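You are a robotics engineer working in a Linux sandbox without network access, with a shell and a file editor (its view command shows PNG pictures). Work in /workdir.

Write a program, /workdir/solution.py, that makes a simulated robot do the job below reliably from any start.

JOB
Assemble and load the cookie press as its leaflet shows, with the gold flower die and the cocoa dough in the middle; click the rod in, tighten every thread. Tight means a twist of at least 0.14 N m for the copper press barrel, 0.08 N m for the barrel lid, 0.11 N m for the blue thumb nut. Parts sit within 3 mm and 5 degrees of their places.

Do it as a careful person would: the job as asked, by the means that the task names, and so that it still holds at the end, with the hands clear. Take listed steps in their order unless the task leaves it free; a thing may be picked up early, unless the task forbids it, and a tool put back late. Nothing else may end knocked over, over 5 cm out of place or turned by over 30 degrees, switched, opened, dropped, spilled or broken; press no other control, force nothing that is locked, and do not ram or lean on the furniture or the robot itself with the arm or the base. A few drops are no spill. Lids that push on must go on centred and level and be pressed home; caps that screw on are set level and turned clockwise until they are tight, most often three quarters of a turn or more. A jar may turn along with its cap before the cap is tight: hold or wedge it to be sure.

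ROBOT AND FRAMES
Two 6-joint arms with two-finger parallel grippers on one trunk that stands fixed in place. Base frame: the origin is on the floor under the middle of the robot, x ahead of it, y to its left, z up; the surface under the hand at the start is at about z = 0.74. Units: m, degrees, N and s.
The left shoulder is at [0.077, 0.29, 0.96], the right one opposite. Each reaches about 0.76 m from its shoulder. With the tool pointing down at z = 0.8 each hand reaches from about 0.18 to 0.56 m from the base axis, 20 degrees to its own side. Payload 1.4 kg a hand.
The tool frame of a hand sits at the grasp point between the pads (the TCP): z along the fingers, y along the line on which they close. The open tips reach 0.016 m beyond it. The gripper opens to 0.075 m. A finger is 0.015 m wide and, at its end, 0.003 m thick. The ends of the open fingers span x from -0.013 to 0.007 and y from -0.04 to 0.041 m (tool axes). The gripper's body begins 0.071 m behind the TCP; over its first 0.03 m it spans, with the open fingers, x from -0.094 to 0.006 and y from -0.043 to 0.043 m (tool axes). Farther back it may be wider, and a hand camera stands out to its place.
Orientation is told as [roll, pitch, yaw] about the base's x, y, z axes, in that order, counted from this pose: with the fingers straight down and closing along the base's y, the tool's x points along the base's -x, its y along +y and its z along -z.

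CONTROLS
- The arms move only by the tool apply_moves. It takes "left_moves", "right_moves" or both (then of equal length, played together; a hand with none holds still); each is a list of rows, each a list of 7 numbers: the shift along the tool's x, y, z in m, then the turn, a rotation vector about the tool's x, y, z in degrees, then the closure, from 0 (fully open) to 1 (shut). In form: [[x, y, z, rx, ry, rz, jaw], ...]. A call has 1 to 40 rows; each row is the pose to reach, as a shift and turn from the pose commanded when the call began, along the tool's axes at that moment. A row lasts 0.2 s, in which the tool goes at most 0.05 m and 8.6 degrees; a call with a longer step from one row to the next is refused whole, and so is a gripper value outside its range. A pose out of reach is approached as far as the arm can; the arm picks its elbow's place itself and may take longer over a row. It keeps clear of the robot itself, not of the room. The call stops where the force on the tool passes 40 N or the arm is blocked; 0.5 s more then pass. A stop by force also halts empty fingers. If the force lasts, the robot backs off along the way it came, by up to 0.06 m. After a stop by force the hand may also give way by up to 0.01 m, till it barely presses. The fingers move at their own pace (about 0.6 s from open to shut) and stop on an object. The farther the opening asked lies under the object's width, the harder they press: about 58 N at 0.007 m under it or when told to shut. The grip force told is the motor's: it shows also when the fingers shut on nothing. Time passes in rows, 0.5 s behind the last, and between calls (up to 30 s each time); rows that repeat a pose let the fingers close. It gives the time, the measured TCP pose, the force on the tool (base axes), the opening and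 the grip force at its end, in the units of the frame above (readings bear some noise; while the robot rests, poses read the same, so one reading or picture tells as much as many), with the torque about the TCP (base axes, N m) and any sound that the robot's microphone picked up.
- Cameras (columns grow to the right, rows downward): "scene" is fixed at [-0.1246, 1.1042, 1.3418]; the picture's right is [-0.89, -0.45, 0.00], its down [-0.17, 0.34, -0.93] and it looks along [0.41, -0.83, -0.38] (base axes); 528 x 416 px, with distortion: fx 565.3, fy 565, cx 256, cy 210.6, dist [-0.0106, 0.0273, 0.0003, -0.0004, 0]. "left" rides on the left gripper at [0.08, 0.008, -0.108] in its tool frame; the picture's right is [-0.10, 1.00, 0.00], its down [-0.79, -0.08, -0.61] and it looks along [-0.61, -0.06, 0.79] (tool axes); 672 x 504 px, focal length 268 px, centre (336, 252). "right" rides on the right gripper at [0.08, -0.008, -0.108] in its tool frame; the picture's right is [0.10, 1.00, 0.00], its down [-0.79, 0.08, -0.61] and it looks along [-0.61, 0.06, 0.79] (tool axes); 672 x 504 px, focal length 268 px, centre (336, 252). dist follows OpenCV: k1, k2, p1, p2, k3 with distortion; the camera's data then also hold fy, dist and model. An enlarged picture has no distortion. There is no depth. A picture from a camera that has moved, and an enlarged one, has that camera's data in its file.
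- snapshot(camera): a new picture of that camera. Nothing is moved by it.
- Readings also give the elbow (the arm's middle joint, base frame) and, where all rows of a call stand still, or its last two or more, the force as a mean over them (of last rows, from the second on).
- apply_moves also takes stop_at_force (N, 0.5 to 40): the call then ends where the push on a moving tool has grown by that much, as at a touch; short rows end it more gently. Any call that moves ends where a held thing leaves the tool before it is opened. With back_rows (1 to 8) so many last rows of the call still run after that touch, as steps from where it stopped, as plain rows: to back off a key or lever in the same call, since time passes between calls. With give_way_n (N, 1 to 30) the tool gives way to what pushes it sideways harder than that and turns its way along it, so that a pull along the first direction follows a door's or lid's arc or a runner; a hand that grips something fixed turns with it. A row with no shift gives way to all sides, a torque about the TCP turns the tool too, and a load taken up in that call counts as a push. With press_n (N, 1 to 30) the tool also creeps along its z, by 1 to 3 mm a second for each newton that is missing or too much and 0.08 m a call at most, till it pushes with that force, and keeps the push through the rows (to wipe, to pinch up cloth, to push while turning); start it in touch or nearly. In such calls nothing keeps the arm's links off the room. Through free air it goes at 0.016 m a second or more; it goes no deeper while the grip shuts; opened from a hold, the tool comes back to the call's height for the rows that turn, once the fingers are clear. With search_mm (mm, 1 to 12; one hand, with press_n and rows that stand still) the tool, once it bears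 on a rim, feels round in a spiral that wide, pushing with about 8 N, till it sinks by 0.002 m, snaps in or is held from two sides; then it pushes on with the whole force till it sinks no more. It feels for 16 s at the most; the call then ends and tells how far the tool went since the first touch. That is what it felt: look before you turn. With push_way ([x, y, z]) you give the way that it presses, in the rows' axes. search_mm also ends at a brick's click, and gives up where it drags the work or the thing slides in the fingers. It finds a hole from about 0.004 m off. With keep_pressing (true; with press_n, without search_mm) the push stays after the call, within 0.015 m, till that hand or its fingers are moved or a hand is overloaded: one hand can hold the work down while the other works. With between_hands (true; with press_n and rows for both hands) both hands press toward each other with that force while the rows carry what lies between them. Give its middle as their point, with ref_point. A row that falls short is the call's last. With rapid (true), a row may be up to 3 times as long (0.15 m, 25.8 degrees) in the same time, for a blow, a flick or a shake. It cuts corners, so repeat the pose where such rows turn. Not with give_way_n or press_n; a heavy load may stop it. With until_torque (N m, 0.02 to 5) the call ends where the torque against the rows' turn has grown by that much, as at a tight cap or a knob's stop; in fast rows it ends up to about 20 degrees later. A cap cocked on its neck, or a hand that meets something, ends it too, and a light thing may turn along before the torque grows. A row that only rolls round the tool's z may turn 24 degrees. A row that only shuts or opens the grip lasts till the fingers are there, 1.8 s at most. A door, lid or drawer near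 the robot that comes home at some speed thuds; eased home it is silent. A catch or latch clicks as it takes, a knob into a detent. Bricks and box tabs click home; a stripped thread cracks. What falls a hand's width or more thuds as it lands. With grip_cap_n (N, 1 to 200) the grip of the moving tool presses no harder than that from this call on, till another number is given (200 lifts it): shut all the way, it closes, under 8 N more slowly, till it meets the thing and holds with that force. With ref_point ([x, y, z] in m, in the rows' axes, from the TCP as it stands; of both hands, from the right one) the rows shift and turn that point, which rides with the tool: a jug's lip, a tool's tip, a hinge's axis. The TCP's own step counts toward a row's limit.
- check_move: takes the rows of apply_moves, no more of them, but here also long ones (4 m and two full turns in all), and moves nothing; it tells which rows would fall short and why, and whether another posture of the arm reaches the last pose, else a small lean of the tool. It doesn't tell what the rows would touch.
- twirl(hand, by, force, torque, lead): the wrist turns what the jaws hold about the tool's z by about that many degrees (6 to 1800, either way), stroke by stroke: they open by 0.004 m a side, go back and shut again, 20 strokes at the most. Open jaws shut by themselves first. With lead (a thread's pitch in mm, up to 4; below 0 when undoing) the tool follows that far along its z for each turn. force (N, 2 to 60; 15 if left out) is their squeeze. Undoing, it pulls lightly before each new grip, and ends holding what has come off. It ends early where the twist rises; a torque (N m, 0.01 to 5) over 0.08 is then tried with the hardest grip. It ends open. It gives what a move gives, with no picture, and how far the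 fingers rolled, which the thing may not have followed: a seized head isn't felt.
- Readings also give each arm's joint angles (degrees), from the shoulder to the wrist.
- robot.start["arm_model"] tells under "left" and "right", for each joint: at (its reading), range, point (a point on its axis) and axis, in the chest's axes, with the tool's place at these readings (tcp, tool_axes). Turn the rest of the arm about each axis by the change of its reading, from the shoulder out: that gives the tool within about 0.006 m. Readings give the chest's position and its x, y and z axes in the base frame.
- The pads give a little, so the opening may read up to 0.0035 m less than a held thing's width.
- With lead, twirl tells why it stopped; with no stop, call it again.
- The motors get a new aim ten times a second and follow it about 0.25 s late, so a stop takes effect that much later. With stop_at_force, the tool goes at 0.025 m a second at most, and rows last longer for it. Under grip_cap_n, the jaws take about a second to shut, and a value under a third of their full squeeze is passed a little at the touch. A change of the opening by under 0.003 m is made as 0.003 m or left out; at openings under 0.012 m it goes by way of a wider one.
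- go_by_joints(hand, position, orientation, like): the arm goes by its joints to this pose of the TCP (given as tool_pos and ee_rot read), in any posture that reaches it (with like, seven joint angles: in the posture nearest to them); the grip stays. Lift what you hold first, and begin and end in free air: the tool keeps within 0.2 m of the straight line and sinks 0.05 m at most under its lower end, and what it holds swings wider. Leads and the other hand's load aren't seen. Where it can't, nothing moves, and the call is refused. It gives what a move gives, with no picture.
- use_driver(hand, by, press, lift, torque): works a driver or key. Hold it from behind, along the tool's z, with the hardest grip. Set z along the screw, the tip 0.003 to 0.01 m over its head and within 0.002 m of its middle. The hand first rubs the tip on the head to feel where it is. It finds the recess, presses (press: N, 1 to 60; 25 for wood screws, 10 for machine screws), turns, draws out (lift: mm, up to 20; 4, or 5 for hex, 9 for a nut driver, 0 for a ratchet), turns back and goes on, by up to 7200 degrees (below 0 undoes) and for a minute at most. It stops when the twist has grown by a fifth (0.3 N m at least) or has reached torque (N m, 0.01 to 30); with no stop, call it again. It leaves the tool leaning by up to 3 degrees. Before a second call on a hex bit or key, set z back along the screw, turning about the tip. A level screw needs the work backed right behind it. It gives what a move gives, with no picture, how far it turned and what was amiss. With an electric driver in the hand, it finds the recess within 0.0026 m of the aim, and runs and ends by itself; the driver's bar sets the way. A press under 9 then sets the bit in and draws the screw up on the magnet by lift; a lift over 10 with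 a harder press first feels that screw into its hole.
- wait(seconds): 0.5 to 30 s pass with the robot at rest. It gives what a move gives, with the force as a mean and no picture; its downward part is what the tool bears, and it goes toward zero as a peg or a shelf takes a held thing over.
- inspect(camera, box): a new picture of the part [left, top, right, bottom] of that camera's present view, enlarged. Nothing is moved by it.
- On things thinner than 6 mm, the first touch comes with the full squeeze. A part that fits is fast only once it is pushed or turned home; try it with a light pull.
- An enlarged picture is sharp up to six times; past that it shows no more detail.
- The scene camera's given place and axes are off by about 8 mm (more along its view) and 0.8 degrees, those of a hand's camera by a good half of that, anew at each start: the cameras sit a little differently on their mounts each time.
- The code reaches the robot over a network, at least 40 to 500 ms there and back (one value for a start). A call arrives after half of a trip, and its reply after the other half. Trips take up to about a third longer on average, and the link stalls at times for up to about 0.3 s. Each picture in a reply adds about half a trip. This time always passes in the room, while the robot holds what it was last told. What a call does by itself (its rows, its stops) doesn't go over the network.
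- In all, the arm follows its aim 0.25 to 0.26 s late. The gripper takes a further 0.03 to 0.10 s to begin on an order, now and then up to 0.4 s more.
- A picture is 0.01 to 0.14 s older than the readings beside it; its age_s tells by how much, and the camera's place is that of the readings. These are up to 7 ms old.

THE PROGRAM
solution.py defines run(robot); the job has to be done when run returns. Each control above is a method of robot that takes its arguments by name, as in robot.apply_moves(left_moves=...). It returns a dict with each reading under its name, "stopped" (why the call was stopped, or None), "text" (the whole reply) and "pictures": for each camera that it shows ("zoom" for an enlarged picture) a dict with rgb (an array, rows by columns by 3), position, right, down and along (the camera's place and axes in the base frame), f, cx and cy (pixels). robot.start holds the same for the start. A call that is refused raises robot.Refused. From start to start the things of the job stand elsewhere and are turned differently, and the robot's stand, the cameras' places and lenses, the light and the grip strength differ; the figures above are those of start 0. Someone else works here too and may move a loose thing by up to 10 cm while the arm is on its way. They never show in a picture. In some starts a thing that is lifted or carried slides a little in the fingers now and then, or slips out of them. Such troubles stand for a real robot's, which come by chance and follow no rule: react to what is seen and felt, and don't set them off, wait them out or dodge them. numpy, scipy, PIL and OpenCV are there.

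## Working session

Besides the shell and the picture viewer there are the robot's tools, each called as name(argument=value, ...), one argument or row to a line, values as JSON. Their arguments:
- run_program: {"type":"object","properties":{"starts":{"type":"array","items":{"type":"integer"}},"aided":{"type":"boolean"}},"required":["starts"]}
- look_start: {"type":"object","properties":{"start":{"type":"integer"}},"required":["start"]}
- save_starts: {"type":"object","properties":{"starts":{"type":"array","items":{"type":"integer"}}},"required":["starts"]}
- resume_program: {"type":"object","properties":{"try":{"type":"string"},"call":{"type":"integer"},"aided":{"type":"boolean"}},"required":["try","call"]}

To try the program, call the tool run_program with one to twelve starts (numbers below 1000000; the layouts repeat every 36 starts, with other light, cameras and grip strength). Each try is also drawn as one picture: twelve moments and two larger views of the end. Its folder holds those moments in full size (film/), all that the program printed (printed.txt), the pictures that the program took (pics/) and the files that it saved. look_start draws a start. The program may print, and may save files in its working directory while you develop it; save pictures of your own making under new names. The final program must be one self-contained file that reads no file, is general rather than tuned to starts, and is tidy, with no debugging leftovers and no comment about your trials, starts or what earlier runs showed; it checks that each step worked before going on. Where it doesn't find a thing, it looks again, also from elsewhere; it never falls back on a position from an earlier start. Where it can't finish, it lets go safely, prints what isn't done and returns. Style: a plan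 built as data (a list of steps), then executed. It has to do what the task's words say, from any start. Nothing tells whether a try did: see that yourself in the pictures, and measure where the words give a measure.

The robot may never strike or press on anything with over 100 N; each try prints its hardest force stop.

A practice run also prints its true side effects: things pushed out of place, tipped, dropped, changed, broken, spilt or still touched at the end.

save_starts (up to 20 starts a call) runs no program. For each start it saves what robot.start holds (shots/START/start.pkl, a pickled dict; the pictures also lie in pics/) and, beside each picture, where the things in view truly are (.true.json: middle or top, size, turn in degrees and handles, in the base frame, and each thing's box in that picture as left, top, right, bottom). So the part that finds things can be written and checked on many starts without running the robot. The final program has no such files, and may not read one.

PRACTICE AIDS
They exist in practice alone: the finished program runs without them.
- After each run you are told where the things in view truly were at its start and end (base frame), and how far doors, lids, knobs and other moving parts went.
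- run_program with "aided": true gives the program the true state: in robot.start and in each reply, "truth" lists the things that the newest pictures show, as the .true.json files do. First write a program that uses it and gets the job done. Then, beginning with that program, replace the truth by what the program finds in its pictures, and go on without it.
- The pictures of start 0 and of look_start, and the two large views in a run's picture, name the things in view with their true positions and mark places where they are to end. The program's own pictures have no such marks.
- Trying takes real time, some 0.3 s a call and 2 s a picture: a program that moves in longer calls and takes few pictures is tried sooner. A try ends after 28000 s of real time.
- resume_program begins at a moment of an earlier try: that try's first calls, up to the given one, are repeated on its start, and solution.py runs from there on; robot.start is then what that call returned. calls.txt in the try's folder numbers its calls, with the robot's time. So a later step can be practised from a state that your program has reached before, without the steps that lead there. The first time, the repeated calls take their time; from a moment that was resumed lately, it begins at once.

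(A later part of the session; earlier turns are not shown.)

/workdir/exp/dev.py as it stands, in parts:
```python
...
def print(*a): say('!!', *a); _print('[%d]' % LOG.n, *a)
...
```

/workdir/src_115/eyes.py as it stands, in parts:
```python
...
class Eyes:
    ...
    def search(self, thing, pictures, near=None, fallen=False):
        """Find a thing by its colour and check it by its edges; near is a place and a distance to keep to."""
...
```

run_program(
  starts=[106,140,145,150,154,156,139,143,148,157,158,159],
  aided=true,
)

```text
start 106: the program ran to its end; ended at 1282 s after 1023 calls; force stops 0; side effects: none; picture: runs/119_start106/film.png
truly, at the start (base frame, m): cookie press foot middle [0.527, 0.115, 0.756], turned -171.0 degrees; flower die middle [0.507, 0.366, 0.763], turned -95.0 degrees; honey dough round middle [0.517, -0.075, 0.759], turned -88.0 degrees; cocoa dough round middle [0.455, -0.041, 0.759], turned -88.0 degrees; honey dough round middle [0.457, -0.112, 0.759], turned -88.0 degrees; press piston middle [0.37, 0.228, 0.753], turned 0.0 degrees; press handle middle [0.56, -0.198, 0.746], turned -177.0 degrees; copper press barrel middle [0.677, 0.143, 0.765], turned 27.0 degrees; piston rod middle [0.667, -0.017, 0.795], turned -61.0 degrees; barrel lid middle [0.652, 0.258, 0.751], turned 142.0 degrees; blue thumb nut middle [0.504, 0.281, 0.748], turned -85.0 degrees; dough plate middle [0.476, -0.076, 0.746], turned -88.0 degrees; star die middle [0.427, 0.373, 0.763], turned -95.0 degrees; die holder middle [0.507, 0.366, 0.75], turned -95.0 degrees; rod holder middle [0.667, -0.017, 0.756], turned -61.0 degrees; ribbon die middle [0.587, 0.359, 0.763], turned -95.0 degrees
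truly, at the end (base frame, m): cookie press foot middle [0.398, 0.237, 0.756], turned 102.0 degrees; flower die middle [0.399, 0.238, 0.76], turned -68.0 degrees; honey dough round middle [0.397, 0.236, 0.833], turned -32.0 degrees; cocoa dough round middle [0.398, 0.238, 0.804], turned -61.0 degrees; honey dough round middle [0.398, 0.238, 0.775], turned -59.0 degrees; press piston middle [0.399, 0.237, 0.861], turned -2.0 degrees; press handle middle [0.399, 0.237, 0.938], turned 135.0 degrees; copper press barrel middle [0.398, 0.237, 0.82], turned 63.0 degrees; piston rod middle [0.399, 0.237, 0.906], turned -45.0 degrees; barrel lid middle [0.398, 0.237, 0.876], turned 123.0 degrees; blue thumb nut middle [0.399, 0.237, 0.952], turned -92.0 degrees; star die middle [0.427, 0.373, 0.763], turned -95.0 degrees; die holder middle [0.507, 0.366, 0.75], turned -95.0 degrees; ribbon die middle [0.587, 0.359, 0.763], turned -95.0 degrees; dough plate middle [0.476, -0.076, 0.746], turned -88.0 degrees; sugar bee middle [0.645, 0.51, 0.764], turned 0.0 degrees
[1022] done t 1282 real 2100

start 140: the program ran to its end; ended at 1164 s after 878 calls; force stops 0; side effects: none; picture: runs/119_start140/film.png
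truly, at the start (base frame, m): cookie press foot middle [0.475, 0.19, 0.756], turned -22.0 degrees; flower die middle [0.396, 0.396, 0.763], turned -95.0 degrees; honey dough round middle [0.454, -0.029, 0.759], turned -96.0 degrees; cocoa dough round middle [0.397, 0.013, 0.759], turned -96.0 degrees; honey dough round middle [0.389, -0.058, 0.759], turned -96.0 degrees; press piston middle [0.295, 0.107, 0.753], turned -165.0 degrees; press handle middle [0.589, 0.132, 0.746], turned 25.0 degrees; copper press barrel middle [0.537, 0.303, 0.765], turned -6.0 degrees; piston rod middle [0.555, 0.031, 0.795], turned -73.0 degrees; barrel lid middle [0.366, 0.126, 0.751], turned -178.0 degrees; blue thumb nut middle [0.337, 0.257, 0.748], turned -166.0 degrees; star die middle [0.316, 0.403, 0.763], turned -95.0 degrees; die holder middle [0.396, 0.396, 0.75], turned -95.0 degrees; dough plate middle [0.413, -0.024, 0.746], turned -96.0 degrees; ribbon die middle [0.476, 0.39, 0.763], turned -95.0 degrees; rod holder middle [0.555, 0.031, 0.756], turned -73.0 degrees
truly, at the end (base frame, m): cookie press foot middle [0.363, 0.292, 0.756], turned -42.0 degrees; flower die middle [0.364, 0.292, 0.76], turned -106.0 degrees; honey dough round middle [0.364, 0.292, 0.833], turned -56.0 degrees; cocoa dough round middle [0.363, 0.292, 0.804], turned -55.0 degrees; honey dough round middle [0.365, 0.293, 0.775], turned -62.0 degrees; press piston middle [0.364, 0.291, 0.861], turned -140.0 degrees; press handle middle [0.364, 0.291, 0.937], turned -66.0 degrees; copper press barrel middle [0.363, 0.292, 0.82], turned -98.0 degrees; piston rod middle [0.364, 0.291, 0.906], turned -66.0 degrees; barrel lid middle [0.363, 0.292, 0.876], turned -151.0 degrees; blue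 thumb nut middle [0.364, 0.291, 0.952], turned -173.0 degrees; star die middle [0.316, 0.403, 0.763], turned -95.0 degrees; die holder middle [0.396, 0.396, 0.75], turned -95.0 degrees; ribbon die middle [0.476, 0.39, 0.763], turned -95.0 degrees; pick holder middle [0.545, 0.695, 0.752], turned -90.0 degrees
[71] stand foot: the foot is not where it was
[877] done t 1164 real 1857

start 145: the program ran to its end; ended at 1286 s after 953 calls; force stops 0; side effects: none; picture: runs/119_start145/film.png
truly, at the start (base frame, m): cookie press foot middle [0.667, 0.067, 0.756], turned 80.0 degrees; flower die middle [0.442, 0.259, 0.763], turned -92.0 degrees; honey dough round middle [0.484, -0.145, 0.759], turned -99.0 degrees; cocoa dough round middle [0.428, -0.1, 0.759], turned -99.0 degrees; honey dough round middle [0.417, -0.17, 0.759], turned -99.0 degrees; press piston middle [0.497, 0.131, 0.753], turned -121.0 degrees; press handle middle [0.467, 0.026, 0.746], turned -175.0 degrees; copper press barrel middle [0.646, 0.234, 0.765], turned -56.0 degrees; piston rod middle [0.595, -0.054, 0.795], turned -67.0 degrees; barrel lid middle [0.465, 0.346, 0.751], turned -107.0 degrees; blue thumb nut middle [0.43, 0.098, 0.748], turned -132.0 degrees; dough plate middle [0.443, -0.138, 0.746], turned -99.0 degrees; star die middle [0.362, 0.262, 0.763], turned -92.0 degrees; die holder middle [0.442, 0.259, 0.75], turned -92.0 degrees; sugar bee middle [0.595, 0.46, 0.764], turned 0.0 degrees; sugar flower middle [0.595, 0.505, 0.762], turned 0.0 degrees
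truly, at the end (base frame, m): cookie press foot middle [0.357, 0.169, 0.756], turned 65.0 degrees; flower die middle [0.357, 0.168, 0.76], turned -120.0 degrees; honey dough round middle [0.356, 0.167, 0.833], turned -30.0 degrees; press piston middle [0.358, 0.168, 0.861], turned -113.0 degrees; press handle middle [0.358, 0.168, 0.937], turned 128.0 degrees; copper press barrel middle [0.357, 0.169, 0.82], turned 60.0 degrees; piston rod middle [0.358, 0.168, 0.906], turned -53.0 degrees; barrel lid middle [0.357, 0.169, 0.876], turned -122.0 degrees; blue thumb nut middle [0.358, 0.169, 0.952], turned 177.0 degrees; star die middle [0.362, 0.262, 0.763], turned -92.0 degrees; die holder middle [0.442, 0.259, 0.75], turned -92.0 degrees; ribbon die middle [0.522, 0.256, 0.763], turned -92.0 degrees; sugar bee middle [0.595, 0.46, 0.764], turned 0.0 degrees; dough plate middle [0.443, -0.138, 0.746], turned -99.0 degrees; sugar flower middle [0.595, 0.505, 0.762], turned 0.0 degrees; sugar bee middle [0.595, 0.55, 0.764], turned 0.0 degrees
[105] insert barrel: the barrel lies another way than was thought
[952] done t 1286 real 2151

start 150: the program ran to its end; ended at 1443 s after 1037 calls; force stops 0; side effects: none; picture: runs/119_start150/film.png
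truly, at the start (base frame, m): cookie press foot middle [0.444, 0.049, 0.756], turned 152.0 degrees; flower die middle [0.452, 0.28, 0.763], turned -88.0 degrees; honey dough round middle [0.447, -0.124, 0.759], turned -101.0 degrees; cocoa dough round middle [0.393, -0.078, 0.759], turned -101.0 degrees; honey dough round middle [0.38, -0.148, 0.759], turned -101.0 degrees; press piston middle [0.466, 0.384, 0.753], turned -42.0 degrees; press handle middle [0.635, -0.171, 0.746], turned -93.0 degrees; copper press barrel middle [0.609, 0.049, 0.765], turned -64.0 degrees; piston rod middle [0.573, -0.053, 0.795], turned -88.0 degrees; barrel lid middle [0.552, 0.177, 0.751], turned -43.0 degrees; blue thumb nut middle [0.407, 0.2, 0.748], turned -99.0 degrees; dough plate middle [0.407, -0.117, 0.746], turned -101.0 degrees; star die middle [0.372, 0.277, 0.763], turned -88.0 degrees; die holder middle [0.452, 0.28, 0.75], turned -88.0 degrees; ribbon die middle [0.532, 0.284, 0.763], turned -88.0 degrees; rod holder middle [0.573, -0.053, 0.756], turned -88.0 degrees
truly, at the end (base frame, m): cookie press foot middle [0.331, 0.168, 0.756], turned 145.0 degrees; flower die middle [0.33, 0.168, 0.76], turned -131.0 degrees; honey dough round middle [0.33, 0.169, 0.833], turned -95.0 degrees; press piston middle [0.332, 0.168, 0.861], turned -120.0 degrees; press handle middle [0.332, 0.168, 0.937], turned -4.0 degrees; copper press barrel middle [0.331, 0.168, 0.82], turned 137.0 degrees; piston rod middle [0.332, 0.168, 0.906], turned -88.0 degrees; barrel lid middle [0.331, 0.168, 0.876], turned -60.0 degrees; blue thumb nut middle [0.332, 0.168, 0.952], turned -127.0 degrees; star die middle [0.372, 0.277, 0.763], turned -88.0 degrees; die holder middle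 [0.452, 0.28, 0.75], turned -88.0 degrees; sugar bee middle [0.545, 0.46, 0.764], turned 0.0 degrees; sugar flower middle [0.545, 0.505, 0.762], turned 0.0 degrees; ribbon die middle [0.532, 0.284, 0.763], turned -88.0 degrees; sugar bee middle [0.545, 0.55, 0.764], turned 0.0 degrees; sugar flower middle [0.545, 0.595, 0.762], turned 0.0 degrees
[102] insert barrel: the barrel is not where it was
[114] insert barrel: the barrel lies another way than was thought
[1036] done t 1442 real 2528

start 154: the program ran to its end; ended at 1499 s after 955 calls; force stops 0; side effects: none; picture: runs/119_start154/film.png
truly, at the start (base frame, m): cookie press foot middle [0.572, 0.155, 0.756], turned 82.0 degrees; flower die middle [0.491, 0.308, 0.763], turned -88.0 degrees; honey dough round middle [0.431, -0.045, 0.759], turned -95.0 degrees; cocoa dough round middle [0.373, -0.004, 0.759], turned -95.0 degrees; honey dough round middle [0.367, -0.075, 0.759], turned -95.0 degrees; press piston middle [0.322, 0.168, 0.753], turned -61.0 degrees; press handle middle [0.54, -0.103, 0.746], turned 147.0 degrees; copper press barrel middle [0.291, 0.332, 0.765], turned -100.0 degrees; piston rod middle [0.565, -0.013, 0.795], turned -95.0 degrees; barrel lid middle [0.411, 0.15, 0.751], turned -38.0 degrees; blue thumb nut middle [0.268, 0.029, 0.748], turned -115.0 degrees; dough plate middle [0.39, -0.041, 0.746], turned -95.0 degrees; star die middle [0.411, 0.305, 0.763], turned -88.0 degrees; die holder middle [0.491, 0.308, 0.75], turned -88.0 degrees; rod holder middle [0.565, -0.013, 0.756], turned -95.0 degrees; ribbon die middle [0.571, 0.311, 0.763], turned -88.0 degrees
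truly, at the end (base frame, m): cookie press foot middle [0.325, 0.195, 0.756], turned 66.0 degrees; flower die middle [0.326, 0.194, 0.76], turned -148.0 degrees; press piston middle [0.326, 0.194, 0.861], turned -44.0 degrees; press handle middle [0.326, 0.195, 0.937], turned 126.0 degrees; copper press barrel middle [0.325, 0.195, 0.82], turned 62.0 degrees; piston rod middle [0.326, 0.194, 0.906], turned -56.0 degrees; barrel lid middle [0.325, 0.195, 0.876], turned -69.0 degrees; blue thumb nut middle [0.326, 0.194, 0.952], turned -80.0 degrees; star die middle [0.411, 0.305, 0.763], turned -88.0 degrees; die holder middle [0.491, 0.308, 0.75], turned -88.0 degrees; ribbon die middle [0.571, 0.311, 0.763], turned -88.0 degrees; dough plate middle [0.39, -0.041, 0.746], turned -95.0 degrees
[124] insert barrel: the barrel lies elsewhere than was thought
[954] done t 1499 real 2312

start 156: the program ran to its end; ended at 1551 s after 918 calls; force stops 0; side effects: none; picture: runs/119_start156/film.png
truly, at the start (base frame, m): cookie press foot middle [0.453, 0.105, 0.756], turned 10.0 degrees; flower die middle [0.471, 0.326, 0.763], turned -89.0 degrees; honey dough round middle [0.442, -0.085, 0.759], turned -90.0 degrees; cocoa dough round middle [0.381, -0.049, 0.759], turned -90.0 degrees; honey dough round middle [0.381, -0.121, 0.759], turned -90.0 degrees; press piston middle [0.478, 0.211, 0.753], turned 72.0 degrees; press handle middle [0.349, 0.063, 0.746], turned -128.0 degrees; copper press barrel middle [0.661, 0.308, 0.765], turned 62.0 degrees; piston rod middle [0.555, 0.026, 0.795], turned -78.0 degrees; barrel lid middle [0.522, 0.415, 0.751], turned 19.0 degrees; blue thumb nut middle [0.626, 0.094, 0.748], turned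 4.0 degrees; dough plate middle [0.401, -0.085, 0.746], turned -90.0 degrees; star die middle [0.391, 0.324, 0.763], turned -89.0 degrees; die holder middle [0.471, 0.326, 0.75], turned -89.0 degrees; rod holder middle [0.555, 0.026, 0.756], turned -78.0 degrees; ribbon die middle [0.551, 0.328, 0.763], turned -89.0 degrees
truly, at the end (base frame, m): cookie press foot middle [0.367, 0.226, 0.756], turned -19.0 degrees; flower die middle [0.366, 0.225, 0.76], turned -123.0 degrees; honey dough round middle [0.367, 0.225, 0.775], turned -63.0 degrees; press piston middle [0.367, 0.226, 0.861], turned 68.0 degrees; press handle middle [0.368, 0.227, 0.938], turned 170.0 degrees; copper press barrel middle [0.367, 0.226, 0.82], turned -114.0 degrees; piston rod middle [0.367, 0.226, 0.906], turned -100.0 degrees; barrel lid middle [0.367, 0.226, 0.876], turned -16.0 degrees; blue thumb nut middle [0.367, 0.226, 0.952], turned -30.0 degrees; star die middle [0.391, 0.324, 0.763], turned -89.0 degrees; die holder middle [0.471, 0.326, 0.75], turned -89.0 degrees; ribbon die middle [0.551, 0.328, 0.763], turned -89.0 degrees; dough plate middle [0.401, -0.085, 0.746], turned -90.0 degrees; pick holder middle [0.595, 0.645, 0.752], turned -90.0 degrees
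[564] insert handle: the handle is not where it was
[917] done t 1550 real 2417

start 139: the program ran to its end; ended at 1178 s after 929 calls; force stops 0; side effects: none; picture: runs/119_start139/film.png
truly, at the start (base frame, m): cookie press foot middle [0.496, 0.261, 0.756], turned -103.0 degrees; flower die middle [0.468, 0.426, 0.763], turned -100.0 degrees; honey dough round middle [0.471, 0.008, 0.759], turned -92.0 degrees; cocoa dough round middle [0.41, 0.045, 0.759], turned -92.0 degrees; honey dough round middle [0.408, -0.026, 0.759], turned -92.0 degrees; press piston middle [0.652, 0.381, 0.753], turned -20.0 degrees; press handle middle [0.623, -0.002, 0.746], turned 15.0 degrees; copper press barrel middle [0.637, 0.283, 0.765], turned 16.0 degrees; piston rod middle [0.645, 0.111, 0.795], turned -111.0 degrees; barrel lid middle [0.33, 0.29, 0.751], turned 41.0 degrees; blue thumb nut middle [0.421, 0.145, 0.748], turned 102.0 degrees; star die middle [0.389, 0.439, 0.763], turned -100.0 degrees; die holder middle [0.468, 0.426, 0.75], turned -100.0 degrees; dough plate middle [0.43, 0.009, 0.746], turned -92.0 degrees; ribbon die middle [0.546, 0.412, 0.763], turned -100.0 degrees; rod holder middle [0.645, 0.111, 0.756], turned -111.0 degrees
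truly, at the end (base frame, m): cookie press foot middle [0.372, 0.201, 0.756], turned -107.0 degrees; flower die middle [0.372, 0.201, 0.76], turned -137.0 degrees; honey dough round middle [0.372, 0.2, 0.775], turned 158.0 degrees; press piston middle [0.373, 0.2, 0.861], turned -55.0 degrees; press handle middle [0.373, 0.2, 0.937], turned -37.0 degrees; copper press barrel middle [0.372, 0.201, 0.82], turned -103.0 degrees; piston rod middle [0.373, 0.2, 0.906], turned -127.0 degrees; barrel lid middle [0.372, 0.201, 0.876], turned 9.0 degrees; blue thumb nut middle [0.373, 0.2, 0.952], turned 64.0 degrees; star die middle [0.389, 0.439, 0.763], turned -100.0 degrees; die holder middle [0.468, 0.426, 0.75], turned -100.0 degrees; ribbon die middle [0.546, 0.412, 0.763], turned -100.0 degrees
[928] done t 1177 real 2092

start 143: the program ran to its end; ended at 1412 s after 950 calls; force stops 0; side effects: none; picture: runs/119_start143/film.png
truly, at the start (base frame, m): cookie press foot middle [0.543, 0.049, 0.756], turned -77.0 degrees; flower die middle [0.356, 0.295, 0.763], turned -113.0 degrees; honey dough round middle [0.347, -0.078, 0.759], turned -82.0 degrees; cocoa dough round middle [0.281, -0.052, 0.759], turned -82.0 degrees; honey dough round middle [0.291, -0.122, 0.759], turned -82.0 degrees; press piston middle [0.556, 0.286, 0.753], turned -101.0 degrees; press handle middle [0.428, -0.093, 0.746], turned 90.0 degrees; copper press barrel middle [0.552, 0.199, 0.765], turned -172.0 degrees; piston rod middle [0.407, 0.079, 0.795], turned -88.0 degrees; barrel lid middle [0.291, 0.171, 0.751], turned 85.0 degrees; blue thumb nut middle [0.296, 0.102, 0.748], turned -89.0 degrees; star die middle [0.282, 0.326, 0.763],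 turned -113.0 degrees; dough plate middle [0.306, -0.084, 0.746], turned -82.0 degrees; die holder middle [0.356, 0.295, 0.75], turned -113.0 degrees; sugar bee middle [0.495, 0.51, 0.764], turned 0.0 degrees; sugar flower middle [0.495, 0.555, 0.762], turned 0.0 degrees
truly, at the end (base frame, m): cookie press foot middle [0.323, 0.215, 0.756], turned -2.0 degrees; flower die middle [0.324, 0.214, 0.76], turned -133.0 degrees; press piston middle [0.324, 0.215, 0.861], turned 114.0 degrees; press handle middle [0.324, 0.215, 0.937], turned 167.0 degrees; copper press barrel middle [0.323, 0.215, 0.82], turned 71.0 degrees; piston rod middle [0.324, 0.215, 0.906], turned -102.0 degrees; barrel lid middle [0.323, 0.215, 0.876], turned 99.0 degrees; blue thumb nut middle [0.324, 0.215, 0.952], turned -88.0 degrees; star die middle [0.282, 0.326, 0.763], turned -113.0 degrees; die holder middle [0.356, 0.295, 0.75], turned -113.0 degrees; ribbon die middle [0.43, 0.264, 0.763], turned -113.0 degrees; dough plate middle [0.306, -0.084, 0.746], turned -82.0 degrees; pick holder middle [0.495, 0.645, 0.752], turned -90.0 degrees; rod holder middle [0.405, 0.08, 0.756], turned -88.0 degrees; honey-topped comb cake middle [0.58, 0.586, 0.756], turned -90.0 degrees
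[949] done t 1412 real 2385

start 148: the program ran to its end; ended at 1144 s after 873 calls; force stops 0; side effects: none; picture: runs/119_start148/film.png
truly, at the start (base frame, m): cookie press foot middle [0.404, 0.074, 0.756], turned -175.0 degrees; flower die middle [0.396, 0.369, 0.763], turned -91.0 degrees; honey dough round middle [0.366, -0.102, 0.759], turned -101.0 degrees; cocoa dough round middle [0.312, -0.056, 0.759], turned -101.0 degrees; honey dough round middle [0.299, -0.126, 0.759], turned -101.0 degrees; press piston middle [0.515, 0.087, 0.753], turned -83.0 degrees; press handle middle [0.604, -0.112, 0.746], turned -19.0 degrees; copper press barrel middle [0.53, 0.21, 0.765], turned 46.0 degrees; piston rod middle [0.561, -0.018, 0.795], turned -83.0 degrees; barrel lid middle [0.312, 0.196, 0.751], turned -14.0 degrees; blue thumb nut middle [0.42, 0.178, 0.748], turned 113.0 degrees; dough plate middle [0.326, -0.094, 0.746], turned -101.0 degrees; star die middle [0.316, 0.37, 0.763], turned -91.0 degrees; die holder middle [0.396, 0.369, 0.75], turned -91.0 degrees; rod holder middle [0.561, -0.018, 0.756], turned -83.0 degrees; ribbon die middle [0.476, 0.369, 0.763], turned -91.0 degrees
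truly, at the end (base frame, m): cookie press foot middle [0.376, 0.282, 0.756], turned 168.0 degrees; flower die middle [0.376, 0.281, 0.76], turned -107.0 degrees; press piston middle [0.376, 0.281, 0.861], turned -82.0 degrees; press handle middle [0.376, 0.282, 0.937], turned 104.0 degrees; copper press barrel middle [0.376, 0.282, 0.82], turned 69.0 degrees; piston rod middle [0.376, 0.281, 0.906], turned -75.0 degrees; barrel lid middle [0.376, 0.282, 0.876], turned -13.0 degrees; blue thumb nut middle [0.376, 0.281, 0.952], turned 112.0 degrees; star die middle [0.316, 0.37, 0.763], turned -91.0 degrees; die holder middle [0.396, 0.369, 0.75], turned -91.0 degrees; ribbon die middle [0.476, 0.369, 0.763], turned -91.0 degrees; sugar bee middle [0.495, 0.51, 0.764], turned 0.0 degrees; sugar flower middle [0.495, 0.555, 0.762], turned 0.0 degrees; sugar bee middle [0.495, 0.6, 0.764], turned 0.0 degrees; sugar flower middle [0.495, 0.645, 0.762], turned 0.0 degrees; pick holder middle [0.495, 0.645, 0.752], turned -90.0 degrees
[872] done t 1144 real 1949

start 157: the program ran to its end; ended at 1447 s after 1079 calls; force stops 0; side effects: none; picture: runs/119_start157/film.png
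truly, at the start (base frame, m): cookie press foot middle [0.417, 0.039, 0.756], turned -88.0 degrees; flower die middle [0.383, 0.265, 0.763], turned -60.0 degrees; honey dough round middle [0.347, -0.103, 0.759], turned -87.0 degrees; cocoa dough round middle [0.284, -0.071, 0.759], turned -87.0 degrees; honey dough round middle [0.287, -0.142, 0.759], turned -87.0 degrees; press piston middle [0.494, 0.088, 0.753], turned 89.0 degrees; press handle middle [0.549, -0.131, 0.746], turned -114.0 degrees; copper press barrel middle [0.574, 0.094, 0.765], turned -48.0 degrees; piston rod middle [0.54, -0.024, 0.795], turned -111.0 degrees; barrel lid middle [0.339, 0.128, 0.751], turned -177.0 degrees; blue thumb nut middle [0.296, 0.022, 0.748], turned -128.0 degrees; dough plate middle [0.306, -0.105, 0.746], turned -87.0 degrees; star die middle [0.314, 0.225, 0.763], turned -60.0 degrees; die holder middle [0.383, 0.265, 0.75], turned -60.0 degrees; rod holder middle [0.54, -0.024, 0.756], turned -111.0 degrees; ribbon die middle [0.452, 0.305, 0.763], turned -60.0 degrees
truly, at the end (base frame, m): cookie press foot middle [0.342, 0.339, 0.756], turned -107.0 degrees; flower die middle [0.342, 0.339, 0.76], turned -72.0 degrees; honey dough round middle [0.341, 0.339, 0.775], turned -49.0 degrees; cocoa dough round middle [0.341, 0.339, 0.804], turned -34.0 degrees; honey dough round middle [0.34, 0.339, 0.833], turned -20.0 degrees; press piston middle [0.342, 0.339, 0.861], turned 37.0 degrees; press handle middle [0.343, 0.339, 0.937], turned -6.0 degrees; copper press barrel middle [0.342, 0.339, 0.82], turned -79.0 degrees; piston rod middle [0.342, 0.339, 0.906], turned -96.0 degrees; barrel lid middle [0.342, 0.339, 0.876], turned -149.0 degrees; blue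 thumb nut middle [0.342, 0.339, 0.952], turned -102.0 degrees; star die middle [0.314, 0.224, 0.763], turned -60.0 degrees; ribbon die middle [0.452, 0.304, 0.763], turned -60.0 degrees; die holder middle [0.383, 0.264, 0.75], turned -60.0 degrees; sugar bee middle [0.495, 0.46, 0.764], turned 0.0 degrees; sugar flower middle [0.495, 0.505, 0.762], turned 0.0 degrees
[83] insert die: the left arm was stopped: stopped in row 8 (left hand): the held thing left the tool; the commanded pose is now the measured one
[123] insert die: the die is not where a hand can get at it
[161] insert die: the die is not where a hand can get at it
[380] insert honey: the left arm was stopped: stopped in row 1 (left hand): the held thing left the tool; the commanded pose is now the measured one
[1078] done t 1447 real 2297

start 158: the program ran to its end; ended at 1220 s after 897 calls; force stops 0; side effects: none; picture: runs/119_start158/film.png
truly, at the start (base frame, m): cookie press foot middle [0.288, 0.029, 0.756], turned 7.0 degrees; flower die middle [0.406, 0.233, 0.763], turned -98.0 degrees; honey dough round middle [0.359, -0.205, 0.759], turned -96.0 degrees; cocoa dough round middle [0.301, -0.163, 0.759], turned -96.0 degrees; honey dough round middle [0.294, -0.234, 0.759], turned -96.0 degrees; press piston middle [0.236, 0.188, 0.753], turned 40.0 degrees; press handle middle [0.499, -0.176, 0.746], turned 154.0 degrees; copper press barrel middle [0.398, 0.015, 0.765], turned 82.0 degrees; piston rod middle [0.54, -0.081, 0.795], turned -63.0 degrees; barrel lid middle [0.505, 0.107, 0.751], turned 126.0 degrees; blue thumb nut middle [0.327, -0.046, 0.748], turned 175.0 degrees; star die middle [0.327, 0.244, 0.763], turned -98.0 degrees; dough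 plate middle [0.318, -0.2, 0.746], turned -96.0 degrees; sugar bee middle [0.495, 0.41, 0.764], turned 0.0 degrees; sugar flower middle [0.495, 0.455, 0.762], turned 0.0 degrees; die holder middle [0.406, 0.233, 0.75], turned -98.0 degrees
truly, at the end (base frame, m): cookie press foot middle [0.378, 0.318, 0.756], turned 93.0 degrees; flower die middle [0.377, 0.317, 0.76], turned -59.0 degrees; press piston middle [0.378, 0.318, 0.861], turned 48.0 degrees; press handle middle [0.378, 0.318, 0.937], turned -51.0 degrees; copper press barrel middle [0.378, 0.318, 0.82], turned -63.0 degrees; piston rod middle [0.378, 0.318, 0.906], turned -52.0 degrees; barrel lid middle [0.378, 0.318, 0.876], turned 152.0 degrees; blue thumb nut middle [0.378, 0.318, 0.952], turned -142.0 degrees; star die middle [0.327, 0.244, 0.763], turned -98.0 degrees; sugar bee middle [0.495, 0.41, 0.764], turned 0.0 degrees; sugar flower middle [0.495, 0.455, 0.762], turned 0.0 degrees; die holder middle [0.406, 0.233, 0.75], turned -98.0 degrees; dough plate middle [0.318, -0.2, 0.746], turned -96.0 degrees; pick holder middle [0.495, 0.545, 0.752], turned -90.0 degrees; ribbon die middle [0.485, 0.222, 0.763], turned -98.0 degrees; honey-topped comb cake middle [0.58, 0.486, 0.756], turned -90.0 degrees
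[896] done t 1220 real 1992

start 159: the program ran to its end; ended at 1336 s after 933 calls; force stops 0; side effects: none; picture: runs/119_start159/film.png
truly, at the start (base frame, m): cookie press foot middle [0.521, 0.004, 0.756], turned 104.0 degrees; flower die middle [0.33, 0.26, 0.763], turned -92.0 degrees; honey dough round middle [0.353, -0.156, 0.759], turned -95.0 degrees; cocoa dough round middle [0.295, -0.115, 0.759], turned -95.0 degrees; honey dough round middle [0.288, -0.186, 0.759], turned -95.0 degrees; press piston middle [0.287, 0.086, 0.753], turned 141.0 degrees; press handle middle [0.522, -0.187, 0.746], turned 15.0 degrees; copper press barrel middle [0.418, 0.379, 0.765], turned 7.0 degrees; piston rod middle [0.493, -0.114, 0.795], turned -71.0 degrees; barrel lid middle [0.457, 0.122, 0.751], turned -111.0 degrees; blue thumb nut middle [0.298, 0.015, 0.748], turned -132.0 degrees; star die middle [0.25, 0.263, 0.763], turned -92.0 degrees; die holder middle [0.33, 0.26, 0.75], turned -92.0 degrees; ribbon die middle [0.41, 0.257, 0.763], turned -92.0 degrees; dough plate middle [0.312, -0.152, 0.746], turned -95.0 degrees; rod holder middle [0.493, -0.114, 0.756], turned -71.0 degrees
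truly, at the end (base frame, m): cookie press foot middle [0.341, 0.172, 0.756], turned 89.0 degrees; flower die middle [0.341, 0.172, 0.76], turned -147.0 degrees; cocoa dough round middle [0.34, 0.171, 0.804], turned -51.0 degrees; press piston middle [0.341, 0.172, 0.861], turned 160.0 degrees; press handle middle [0.341, 0.172, 0.937], turned -47.0 degrees; copper press barrel middle [0.341, 0.172, 0.82], turned 62.0 degrees; piston rod middle [0.341, 0.172, 0.906], turned -47.0 degrees; barrel lid middle [0.341, 0.172, 0.876], turned -83.0 degrees; blue thumb nut middle [0.341, 0.172, 0.952], turned -134.0 degrees; star die middle [0.25, 0.263, 0.763], turned -92.0 degrees; die holder middle [0.33, 0.26, 0.75], turned -92.0 degrees; ribbon die middle [0.41, 0.257, 0.763], turned -92.0 degrees; sugar bee middle [0.495, 0.46, 0.764], turned 0.0 degrees; dough plate middle [0.312, -0.152, 0.746], turned -95.0 degrees; pick holder middle [0.495, 0.595, 0.752], turned -90.0 degrees; honey-topped comb cake middle [0.58, 0.536, 0.756], turned -90.0 degrees
[932] done t 1336 real 2237
```

```bash
cd /workdir && cp final_116.py solution.py; grep "TRUE\|twist nut" runs/119_start150/trace.txt | cut -c1-150 | tail -62
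```

```text
[815]    TRUE gripped rel -6 rod -65.0 z 0.906 t 1 handle 19.0 z 0.938 t 1 nut 25.0 z 0.956 t 1
[816]   twist nut asked 85 screwed 675 result None tq [0.09 0.14 0.06] F [-0.8  0.7  0.8] w 24.8
[823]    TRUE gripped rel -6 rod -65.0 z 0.906 t 1 handle 19.0 z 0.938 t 1 nut -60.0 z 0.956 t 1
[824]   twist nut asked 85 screwed 760 result None tq [0.08 0.12 0.06] F [-1.5  1.2  0.5] w 24.8
[833]    TRUE gripped rel -6 rod -65.0 z 0.906 t 1 handle 19.0 z 0.938 t 1 nut -144.0 z 0.956 t 1
[834]   twist nut asked 85 screwed 844 result None tq [0.11 0.09 0.06] F [-1.9  1.3  0. ] w 25.2
[841]    TRUE gripped rel -6 rod -65.0 z 0.907 t 1 handle 19.0 z 0.938 t 1 nut 132.0 z 0.956 t 1
[842]   twist nut asked 85 screwed 929 result None tq [ 0.11 -0.03  0.04] F [-2.8  2.1 -0.1] w 24.8
[849]    TRUE gripped rel -6 rod -65.0 z 0.907 t 1 handle 19.0 z 0.938 t 1 nut 47.0 z 0.956 t 1
[850]   twist nut asked 85 screwed 1013 result None tq [0.23 0.05 0.05] F [-1.7  0.8  0.2] w 24.5
[858]    TRUE gripped rel -6 rod -65.0 z 0.907 t 1 handle 19.0 z 0.938 t 1 nut -37.0 z 0.955 t 1
[859]   twist nut asked 85 screwed 1098 result None tq [0.03 0.09 0.07] F [-1.8  1.7  0. ] w 24.5
[866]    TRUE gripped rel -6 rod -65.0 z 0.907 t 1 handle 19.0 z 0.938 t 1 nut -122.0 z 0.955 t 1
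[867]   twist nut asked 85 screwed 1182 result None tq [0.18 0.02 0.05] F [-1.3  0.3  0.4] w 24.8
[875]    TRUE gripped rel -6 rod -65.0 z 0.907 t 1 handle 19.0 z 0.938 t 1 nut 154.0 z 0.955 t 1
[876]   twist nut asked 85 screwed 1266 result None tq [0.08 0.13 0.06] F [-2.2  0.8  0.3] w 25.2
[884]    TRUE gripped rel -6 rod -65.0 z 0.907 t 1 handle 19.0 z 0.938 t 1 nut 70.0 z 0.955 t 1
[885]   twist nut asked 85 screwed 1350 result None tq [0.   0.11 0.07] F [-2.2  1.2 -0.7] w 24.8
[893]    TRUE gripped rel -5 rod -66.0 z 0.907 t 1 handle 19.0 z 0.938 t 1 nut -14.0 z 0.954 t 1
[894]   twist nut asked 85 screwed 1435 result None tq [-0.06 -0.06  0.05] F [-4.   1.2  0.9] w 24.5
[901]    TRUE gripped rel -5 rod -66.0 z 0.907 t 1 handle 19.0 z 0.938 t 1 nut -98.0 z 0.954 t 1
[902]   twist nut asked 85 screwed 1519 result None tq [-0.15 -0.11  0.05] F [-3.3  2.3  0.3] w 24.5
[911]    TRUE gripped rel -5 rod -66.0 z 0.907 t 1 handle 19.0 z 0.938 t 1 nut 176.0 z 0.954 t 1
[912]   twist nut asked 85 screwed 1604 result None tq [0.03 0.07 0.07] F [-1.7  1.8 -0.1] w 24.8
[920]    TRUE gripped rel -5 rod -66.0 z 0.907 t 1 handle 19.0 z 0.938 t 1 nut 92.0 z 0.954 t 1
[921]   twist nut asked 85 screwed 1688 result None tq [0.08 0.15 0.  ] F [-2.6  1.  -0.1] w 25.2
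[930]    TRUE gripped rel -5 rod -66.0 z 0.907 t 1 handle 19.0 z 0.938 t 1 nut 7.0 z 0.954 t 1
[931]   twist nut asked 85 screwed 1773 result None tq [ 0.05 -0.03  0.05] F [-2.9  0.4  0.3] w 24.8
[939]    TRUE gripped rel -5 rod -66.0 z 0.907 t 1 handle 19.0 z 0.938 t 1 nut -78.0 z 0.953 t 1
[940]   twist nut asked 85 screwed 1858 result None tq [-0.02 -0.05  0.02] F [-2.1  0.8 -1. ] w 24.5
[949]    TRUE gripped rel -5 rod -66.0 z 0.907 t 1 handle 19.0 z 0.938 t 1 nut -162.0 z 0.953 t 1
[950]   twist nut asked 85 screwed 1942 result None tq [-0.04  0.09  0.05] F [-2.2  1.1 -0.4] w 24.5
[957]    TRUE gripped rel -5 rod -66.0 z 0.907 t 1 handle 19.0 z 0.938 t 1 nut 113.0 z 0.953 t 1
[958]   twist nut asked 85 screwed 2027 result None tq [0.04 0.09 0.03] F [-1.6  1.4 -0.1] w 24.8
[966]    TRUE gripped rel -5 rod -66.0 z 0.907 t 1 handle 19.0 z 0.938 t 1 nut 29.0 z 0.953 t 1
[967]   twist nut asked 85 screwed 2111 result None tq [-0.12  0.07  0.07] F [-0.1  0.9  0. ] w 25.2
[975]    TRUE gripped rel -5 rod -66.0 z 0.907 t 1 handle 19.0 z 0.938 t 1 nut -56.0 z 0.952 t 1
[977]    TRUE tq 0.03 rel -5 rod -66.0 z 0.907 t 1 handle 19.0 z 0.938 t 1 nut -61.0 z 0.952 t 1
[979]    TRUE tq 0.07 rel -5 rod -66.0 z 0.907 t 1 handle 19.0 z 0.938 t 1 nut -65.0 z 0.952 t 1
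[981]    TRUE tq 0.08 rel -5 rod -66.0 z 0.907 t 1 handle 19.0 z 0.938 t 1 nut -70.0 z 0.952 t 1
[983]    TRUE tq 0.02 rel -5 rod -66.0 z 0.907 t 1 handle 19.0 z 0.938 t 1 nut -75.0 z 0.952 t 1
[985]    TRUE tq 0.07 rel -5 rod -66.0 z 0.907 t 1 handle 19.0 z 0.938 t 1 nut -80.0 z 0.952 t 1
[987]    TRUE tq 0.06 rel -6 rod -66.0 z 0.907 t 1 handle 18.0 z 0.938 t 1 nut -85.0 z 0.952 t 1
[989]    TRUE tq 0.15 rel -6 rod -66.0 z 0.906 t 1 handle 18.0 z 0.938 t 1 nut -90.0 z 0.952 t 1
[991]    TRUE tq 0.18 rel -6 rod -67.0 z 0.906 t 1 handle 17.0 z 0.938 t 1 nut -94.0 z 0.952 t 1
[993]    TRUE tq 0.19 rel -5 rod -70.0 z 0.906 t 1 handle 15.0 z 0.938 t 1 nut -97.0 z 0.952 t 1
[995]    TRUE tq 0.22 rel -6 rod -72.0 z 0.906 t 0 handle 12.0 z 0.938 t 0 nut -100.0 z 0.952 t 0
[997]    TRUE tq 0.23 rel -6 rod -74.0 z 0.906 t 0 handle 10.0 z 0.938 t 0 nut -105.0 z 0.952 t 0
[999]    TRUE tq 0.22 rel -6 rod -78.0 z 0.906 t 0 handle 6.0 z 0.938 t 0 nut -109.0 z 0.952 t 0
[1001]    TRUE tq 0.21 rel -6 rod -83.0 z 0.906 t 0 handle 1.0 z 0.938 t 0 nut -115.0 z 0.952 t 0
[1003]    TRUE tq 0.19 rel -5 rod -89.0 z 0.906 t 0 handle -4.0 z 0.938 t 1 nut -120.0 z 0.952 t 1
[1003]   twist nut asked 70 screwed 2180 result None tq [-0.02  0.    0.19] F [-3.5  2.1 -0.8] w 24.5
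[1011]    TRUE gripped rel -6 rod -88.0 z 0.906 t 0 handle -4.0 z 0.938 t 0 nut -120.0 z 0.952 t 0
[1013]    TRUE tq 0.21 rel -6 rod -92.0 z 0.907 t 1 handle -8.0 z 0.938 t 1 nut -123.0 z 0.952 t 1
[1015]    TRUE tq 0.27 rel -6 rod -95.0 z 0.906 t 1 handle -11.0 z 0.938 t 1 nut -128.0 z 0.952 t 1
[1018]    TRUE tq 0.19 rel -6 rod -95.0 z 0.907 t 1 handle -11.0 z 0.938 t 1 nut -130.0 z 0.952 t 1
[1020]    TRUE tq 0.20 rel -6 rod -95.0 z 0.907 t 1 handle -11.0 z 0.938 t 1 nut -131.0 z 0.952 t 1
[1022]    TRUE tq 0.33 rel -6 rod -95.0 z 0.907 t 1 handle -11.0 z 0.938 t 1 nut -134.0 z 0.952 t 1
[1025]    TRUE tq 0.10 rel -6 rod -95.0 z 0.906 t 0 handle -11.0 z 0.938 t 0 nut -134.0 z 0.952 t 0
[1025]   twist nut asked 70 screwed 2203 result 0.30500000000000005 tq [0.16 0.11 0.1 ] F [ 2.3 -1.6  1.6] w 24.5
[1028]    TRUE tight rel -6 rod -95.0 z 0.906 t 0 handle -11.0 z 0.938 t 0 nut -134.0 z 0.952 t 0
[1037]    TRUE end rel -6 rod -88.0 z 0.906 t 0 handle -4.0 z 0.937 t 0 nut -127.0 z 0.952 t 0
```

```bash
cd /workdir && python3 - <<'E'
import glob,re
for R in sorted(glob.glob('runs/119_*')):
    out=[]
    for l in open(R+'/trace.txt'):
        if 'TRUE' not in l: continue
        m=re.search(r'TRUE (.*) rel (\S+)',l); g=lambda n:(lambda x:int(float(x.group(1))) if x else None)(re.search(n+r' (-?[\d.]+) z',l))
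        out.append((m.group(1),m.group(2),g('rod'),g('handle'),g('nut')))
    r0=next(o[2] for o in out if o[2] is not None)
    w=lambda a:(a+180)%360-180
    print(R[9:], ' '.join(('%s:'%o[0][4:] if o[0].startswith('tq') else '|' if o[0]=='gripped' else o[0][0].upper())+'%s%s'%('?' if o[2] is None else w(o[2]-r0), '' if o[1] in('+0',) else '(%s)'%o[1]) for o in out))
E
```

```text
start106 B0 H0 |0 |0 |-1 |-1 |-1 |-1 |-1 |-1 |-1 |-2(+1) |-2(+1) |-2 |-2 |-2 |-3(+1) |-3(+1) |-3(+1) .03:-3(+1) .06:-3(+1) .07:-3(+1) .06:-3 .12:-3 .13:-3 .20:-8 .21:-11 .21:-14(-1) .27:-17(-1) .01:-17(-1) T-17(-1) E-17
start139 B0 H1 |1 |1 |1 |1 |1(+1) |2 |2 |2 |2 |2 |2 |2 |2 |2 |2 |2 |2 |2 |2 .03:2 .01:2 .03:2 .01:2 .13:2 .24:2 .19:-1(-1) .19:-6(-1) .16:-12 .21:-16(-1) .22:-21 .18:-26 .18:-31(-1) .25:-32(-1) |-32(-1) .25:-33 .29:-34 .00:-34 T-34 E-23
start140 B0 H0 |0 |-1 |-2(+1) |-2 |-2 |-2 |-3(+1) |-3 |-3 |-3 |-4(+1) |-4(+1) |-4(+1) .06:-4(+1) .06:-4(+1) .04:-4(+1) .04:-4(+1) .07:-4(+1) .14:-4(+1) .21:-5 .14:-7(+1) .24:-8 .21:-11 .21:-17(+1) .16:-22 .22:-27(+1) .23:-28 |-28 .19:-28 .20:-28 .29:-28 .04:-28 T-28 E-18
start143 B0(-1) H0 |0 |0 |0 |0 |0 |1 |1 |1 |1 |1 |1 |1 |1 |1 |1 |2 |2(-1) |2 |2 |2 .04:2 .07:2 .05:2 .07:2 .13:2 .16:1 .13:-3(-1) .13:-8 .13:-14 .16:-18(-1) .20:-23 .15:-28 .16:-33 .15:-38 |-38 .22:-40 .26:-40 .28:-40(-1) .05:-40(-1) T-40(-1) E-31(-1)
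start145 B0 H0 |-1(+1) |-1 |-1 |-1 |-2(+1) |-2 |-2 |-2(+1) |-2(+1) |-2(+1) |-2 |-2 |-3(+1) |-4(+1) |-4(+1) |-6(+1) |-6(+1) |-7(+1) .01:-7(+1) .02:-7(+1) .06:-7(+1) .05:-7(+1) .05:-7(+1) .07:-7(+1) .11:-7(+1) .17:-10(+1) .20:-14(+1) .16:-17(+1) .16:-21(+1) .14:-26(+1) .20:-29 .28:-30(+1) |-30(+1) .25:-31(+1) .30:-33(+1) 0.02:-33(+1) T-33(+1) E-23(+1)
start148 B0 H0 |0 |1 |1 |1 |1 |2 |2 |2 |2 |2 |2 |2 |2 .07:3 .07:3 .06:3 .07:3(-1) .13:3(-2) .21:2(-1) .19:-1(-1) .16:-6(-1) .14:-11(-2) .21:-16(-1) .22:-21(-1) .21:-25(-2) .17:-30(-2) .17:-36(-1) |-35(-2) .25:-39(-1) .20:-41(-2) .27:-42(-1) .05:-42(-1) T-42(-1) E-29(-1)
start150 B0 H-2(-6) |-2(-6) |-2(-6) |-2(-6) |-3(-5) |-3(-6) |-3(-6) |-3(-6) |-3(-6) |-3(-6) |-3(-6) |-3(-6) |-3(-6) |-3(-6) |-3(-6) |-3(-6) |-3(-6) |-4(-5) |-4(-5) |-4(-5) |-4(-5) |-4(-5) |-4(-5) |-4(-5) |-4(-5) |-4(-5) |-4(-5) .03:-4(-5) .07:-4(-5) .08:-4(-5) .02:-4(-5) .07:-4(-5) .06:-4(-6) .15:-4(-6) .18:-5(-6) .19:-8(-5) .22:-10(-6) .23:-12(-6) .22:-16(-6) .21:-21(-6) .19:-27(-5) |-26(-6) .21:-30(-6) .27:-33(-6) .19:-33(-6) .20:-33(-6) .33:-33(-6) .10:-33(-6) T-33(-6) E-26(-6)
start154 B0(-1) H0(+2) |0(+2) |0(+2) |0(+2) |0(+2) |0(+2) |-1(+3) |0(+2) |0(+2) |0(+2) |0(+2) |0(+2) |0(+2) |0(+2) |-1(+3) |-1(+3) |0(+2) .00:0(+2) .07:0(+2) .05:0(+2) .08:0(+1) .12:0(+1) .17:-1(+2) .19:-5(+2) .18:-9(+2) .23:-9(+2) .34:-9(+1) .01:-9(+1) T-9(+1) E1(+2)
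start156 B0 H0 |0 |1 |1 |1 |1 |1 |1 |2 |2 |2 |3 |3 |3 |3 |3 |3 |3 |3 |3 |3 .05:3 .07:3 .08:3 .16:3 .21:3 .20:0 .25:-5 .21:-9 .23:-15 .27:-19 .25:-24 .22:-29 .20:-34 .23:-39 |-39(-1) .23:-40 .32:-41 0.01:-40(-1) T-40(-1) E-35
start157 B0(+1) H0 |0 |0 |0 |0 |0 |0 |0 |0 |0 |0 |0 |0 |0 |0 |0 |0 |0 .09:0 .05:0 .05:0 .12:0 .12:0 .27:-1 .27:-4 .25:-9 .13:-14 .21:-19 .20:-23(-1) .27:-28 .21:-33 .14:-38(-1) |-39 .22:-42 .25:-42(-1) .30:-42(-1) .02:-42(-1) T-42(-1) E-34
start158 B0 H0 |-1(+1) |-2 |-3(+1) |-4 |-4 |-5(+1) |-5 |-6(+1) |-6(+1) |-6 |-7(+1) |-7(+1) |-7 |-8(+1) |-8(+1) .08:-7 .02:-7(+1) .05:-7(+1) .03:-7(+1) .04:-7(+1) .13:-7 .17:-8(+1) .23:-11 .19:-14 .20:-19 .18:-22 .27:-24(+1) .32:-24(+1) .00:-24(+1) T-24(+1) E-18(+1)
start159 B0 H0 |0 |0 |0 |-1(+1) |-1(+1) |-1(+1) |-1(+1) |-1(+1) |-1 |-1 |-1 |-1 |-2(+1) |-2(+1) |-2(+1) |-2(+1) |-2(+1) |-2(+1) .06:-2(+1) .04:-2(+1) .05:-2(+1) .04:-2 .14:-2 .14:-5(+1) .15:-9 .19:-13 .15:-15 .20:-17 .21:-20 .15:-25 .18:-27 .21:-28(+1) |-28 .18:-28 .19:-29 .26:-30 .31:-31(+1) .02:-30 T-30 E-18
```

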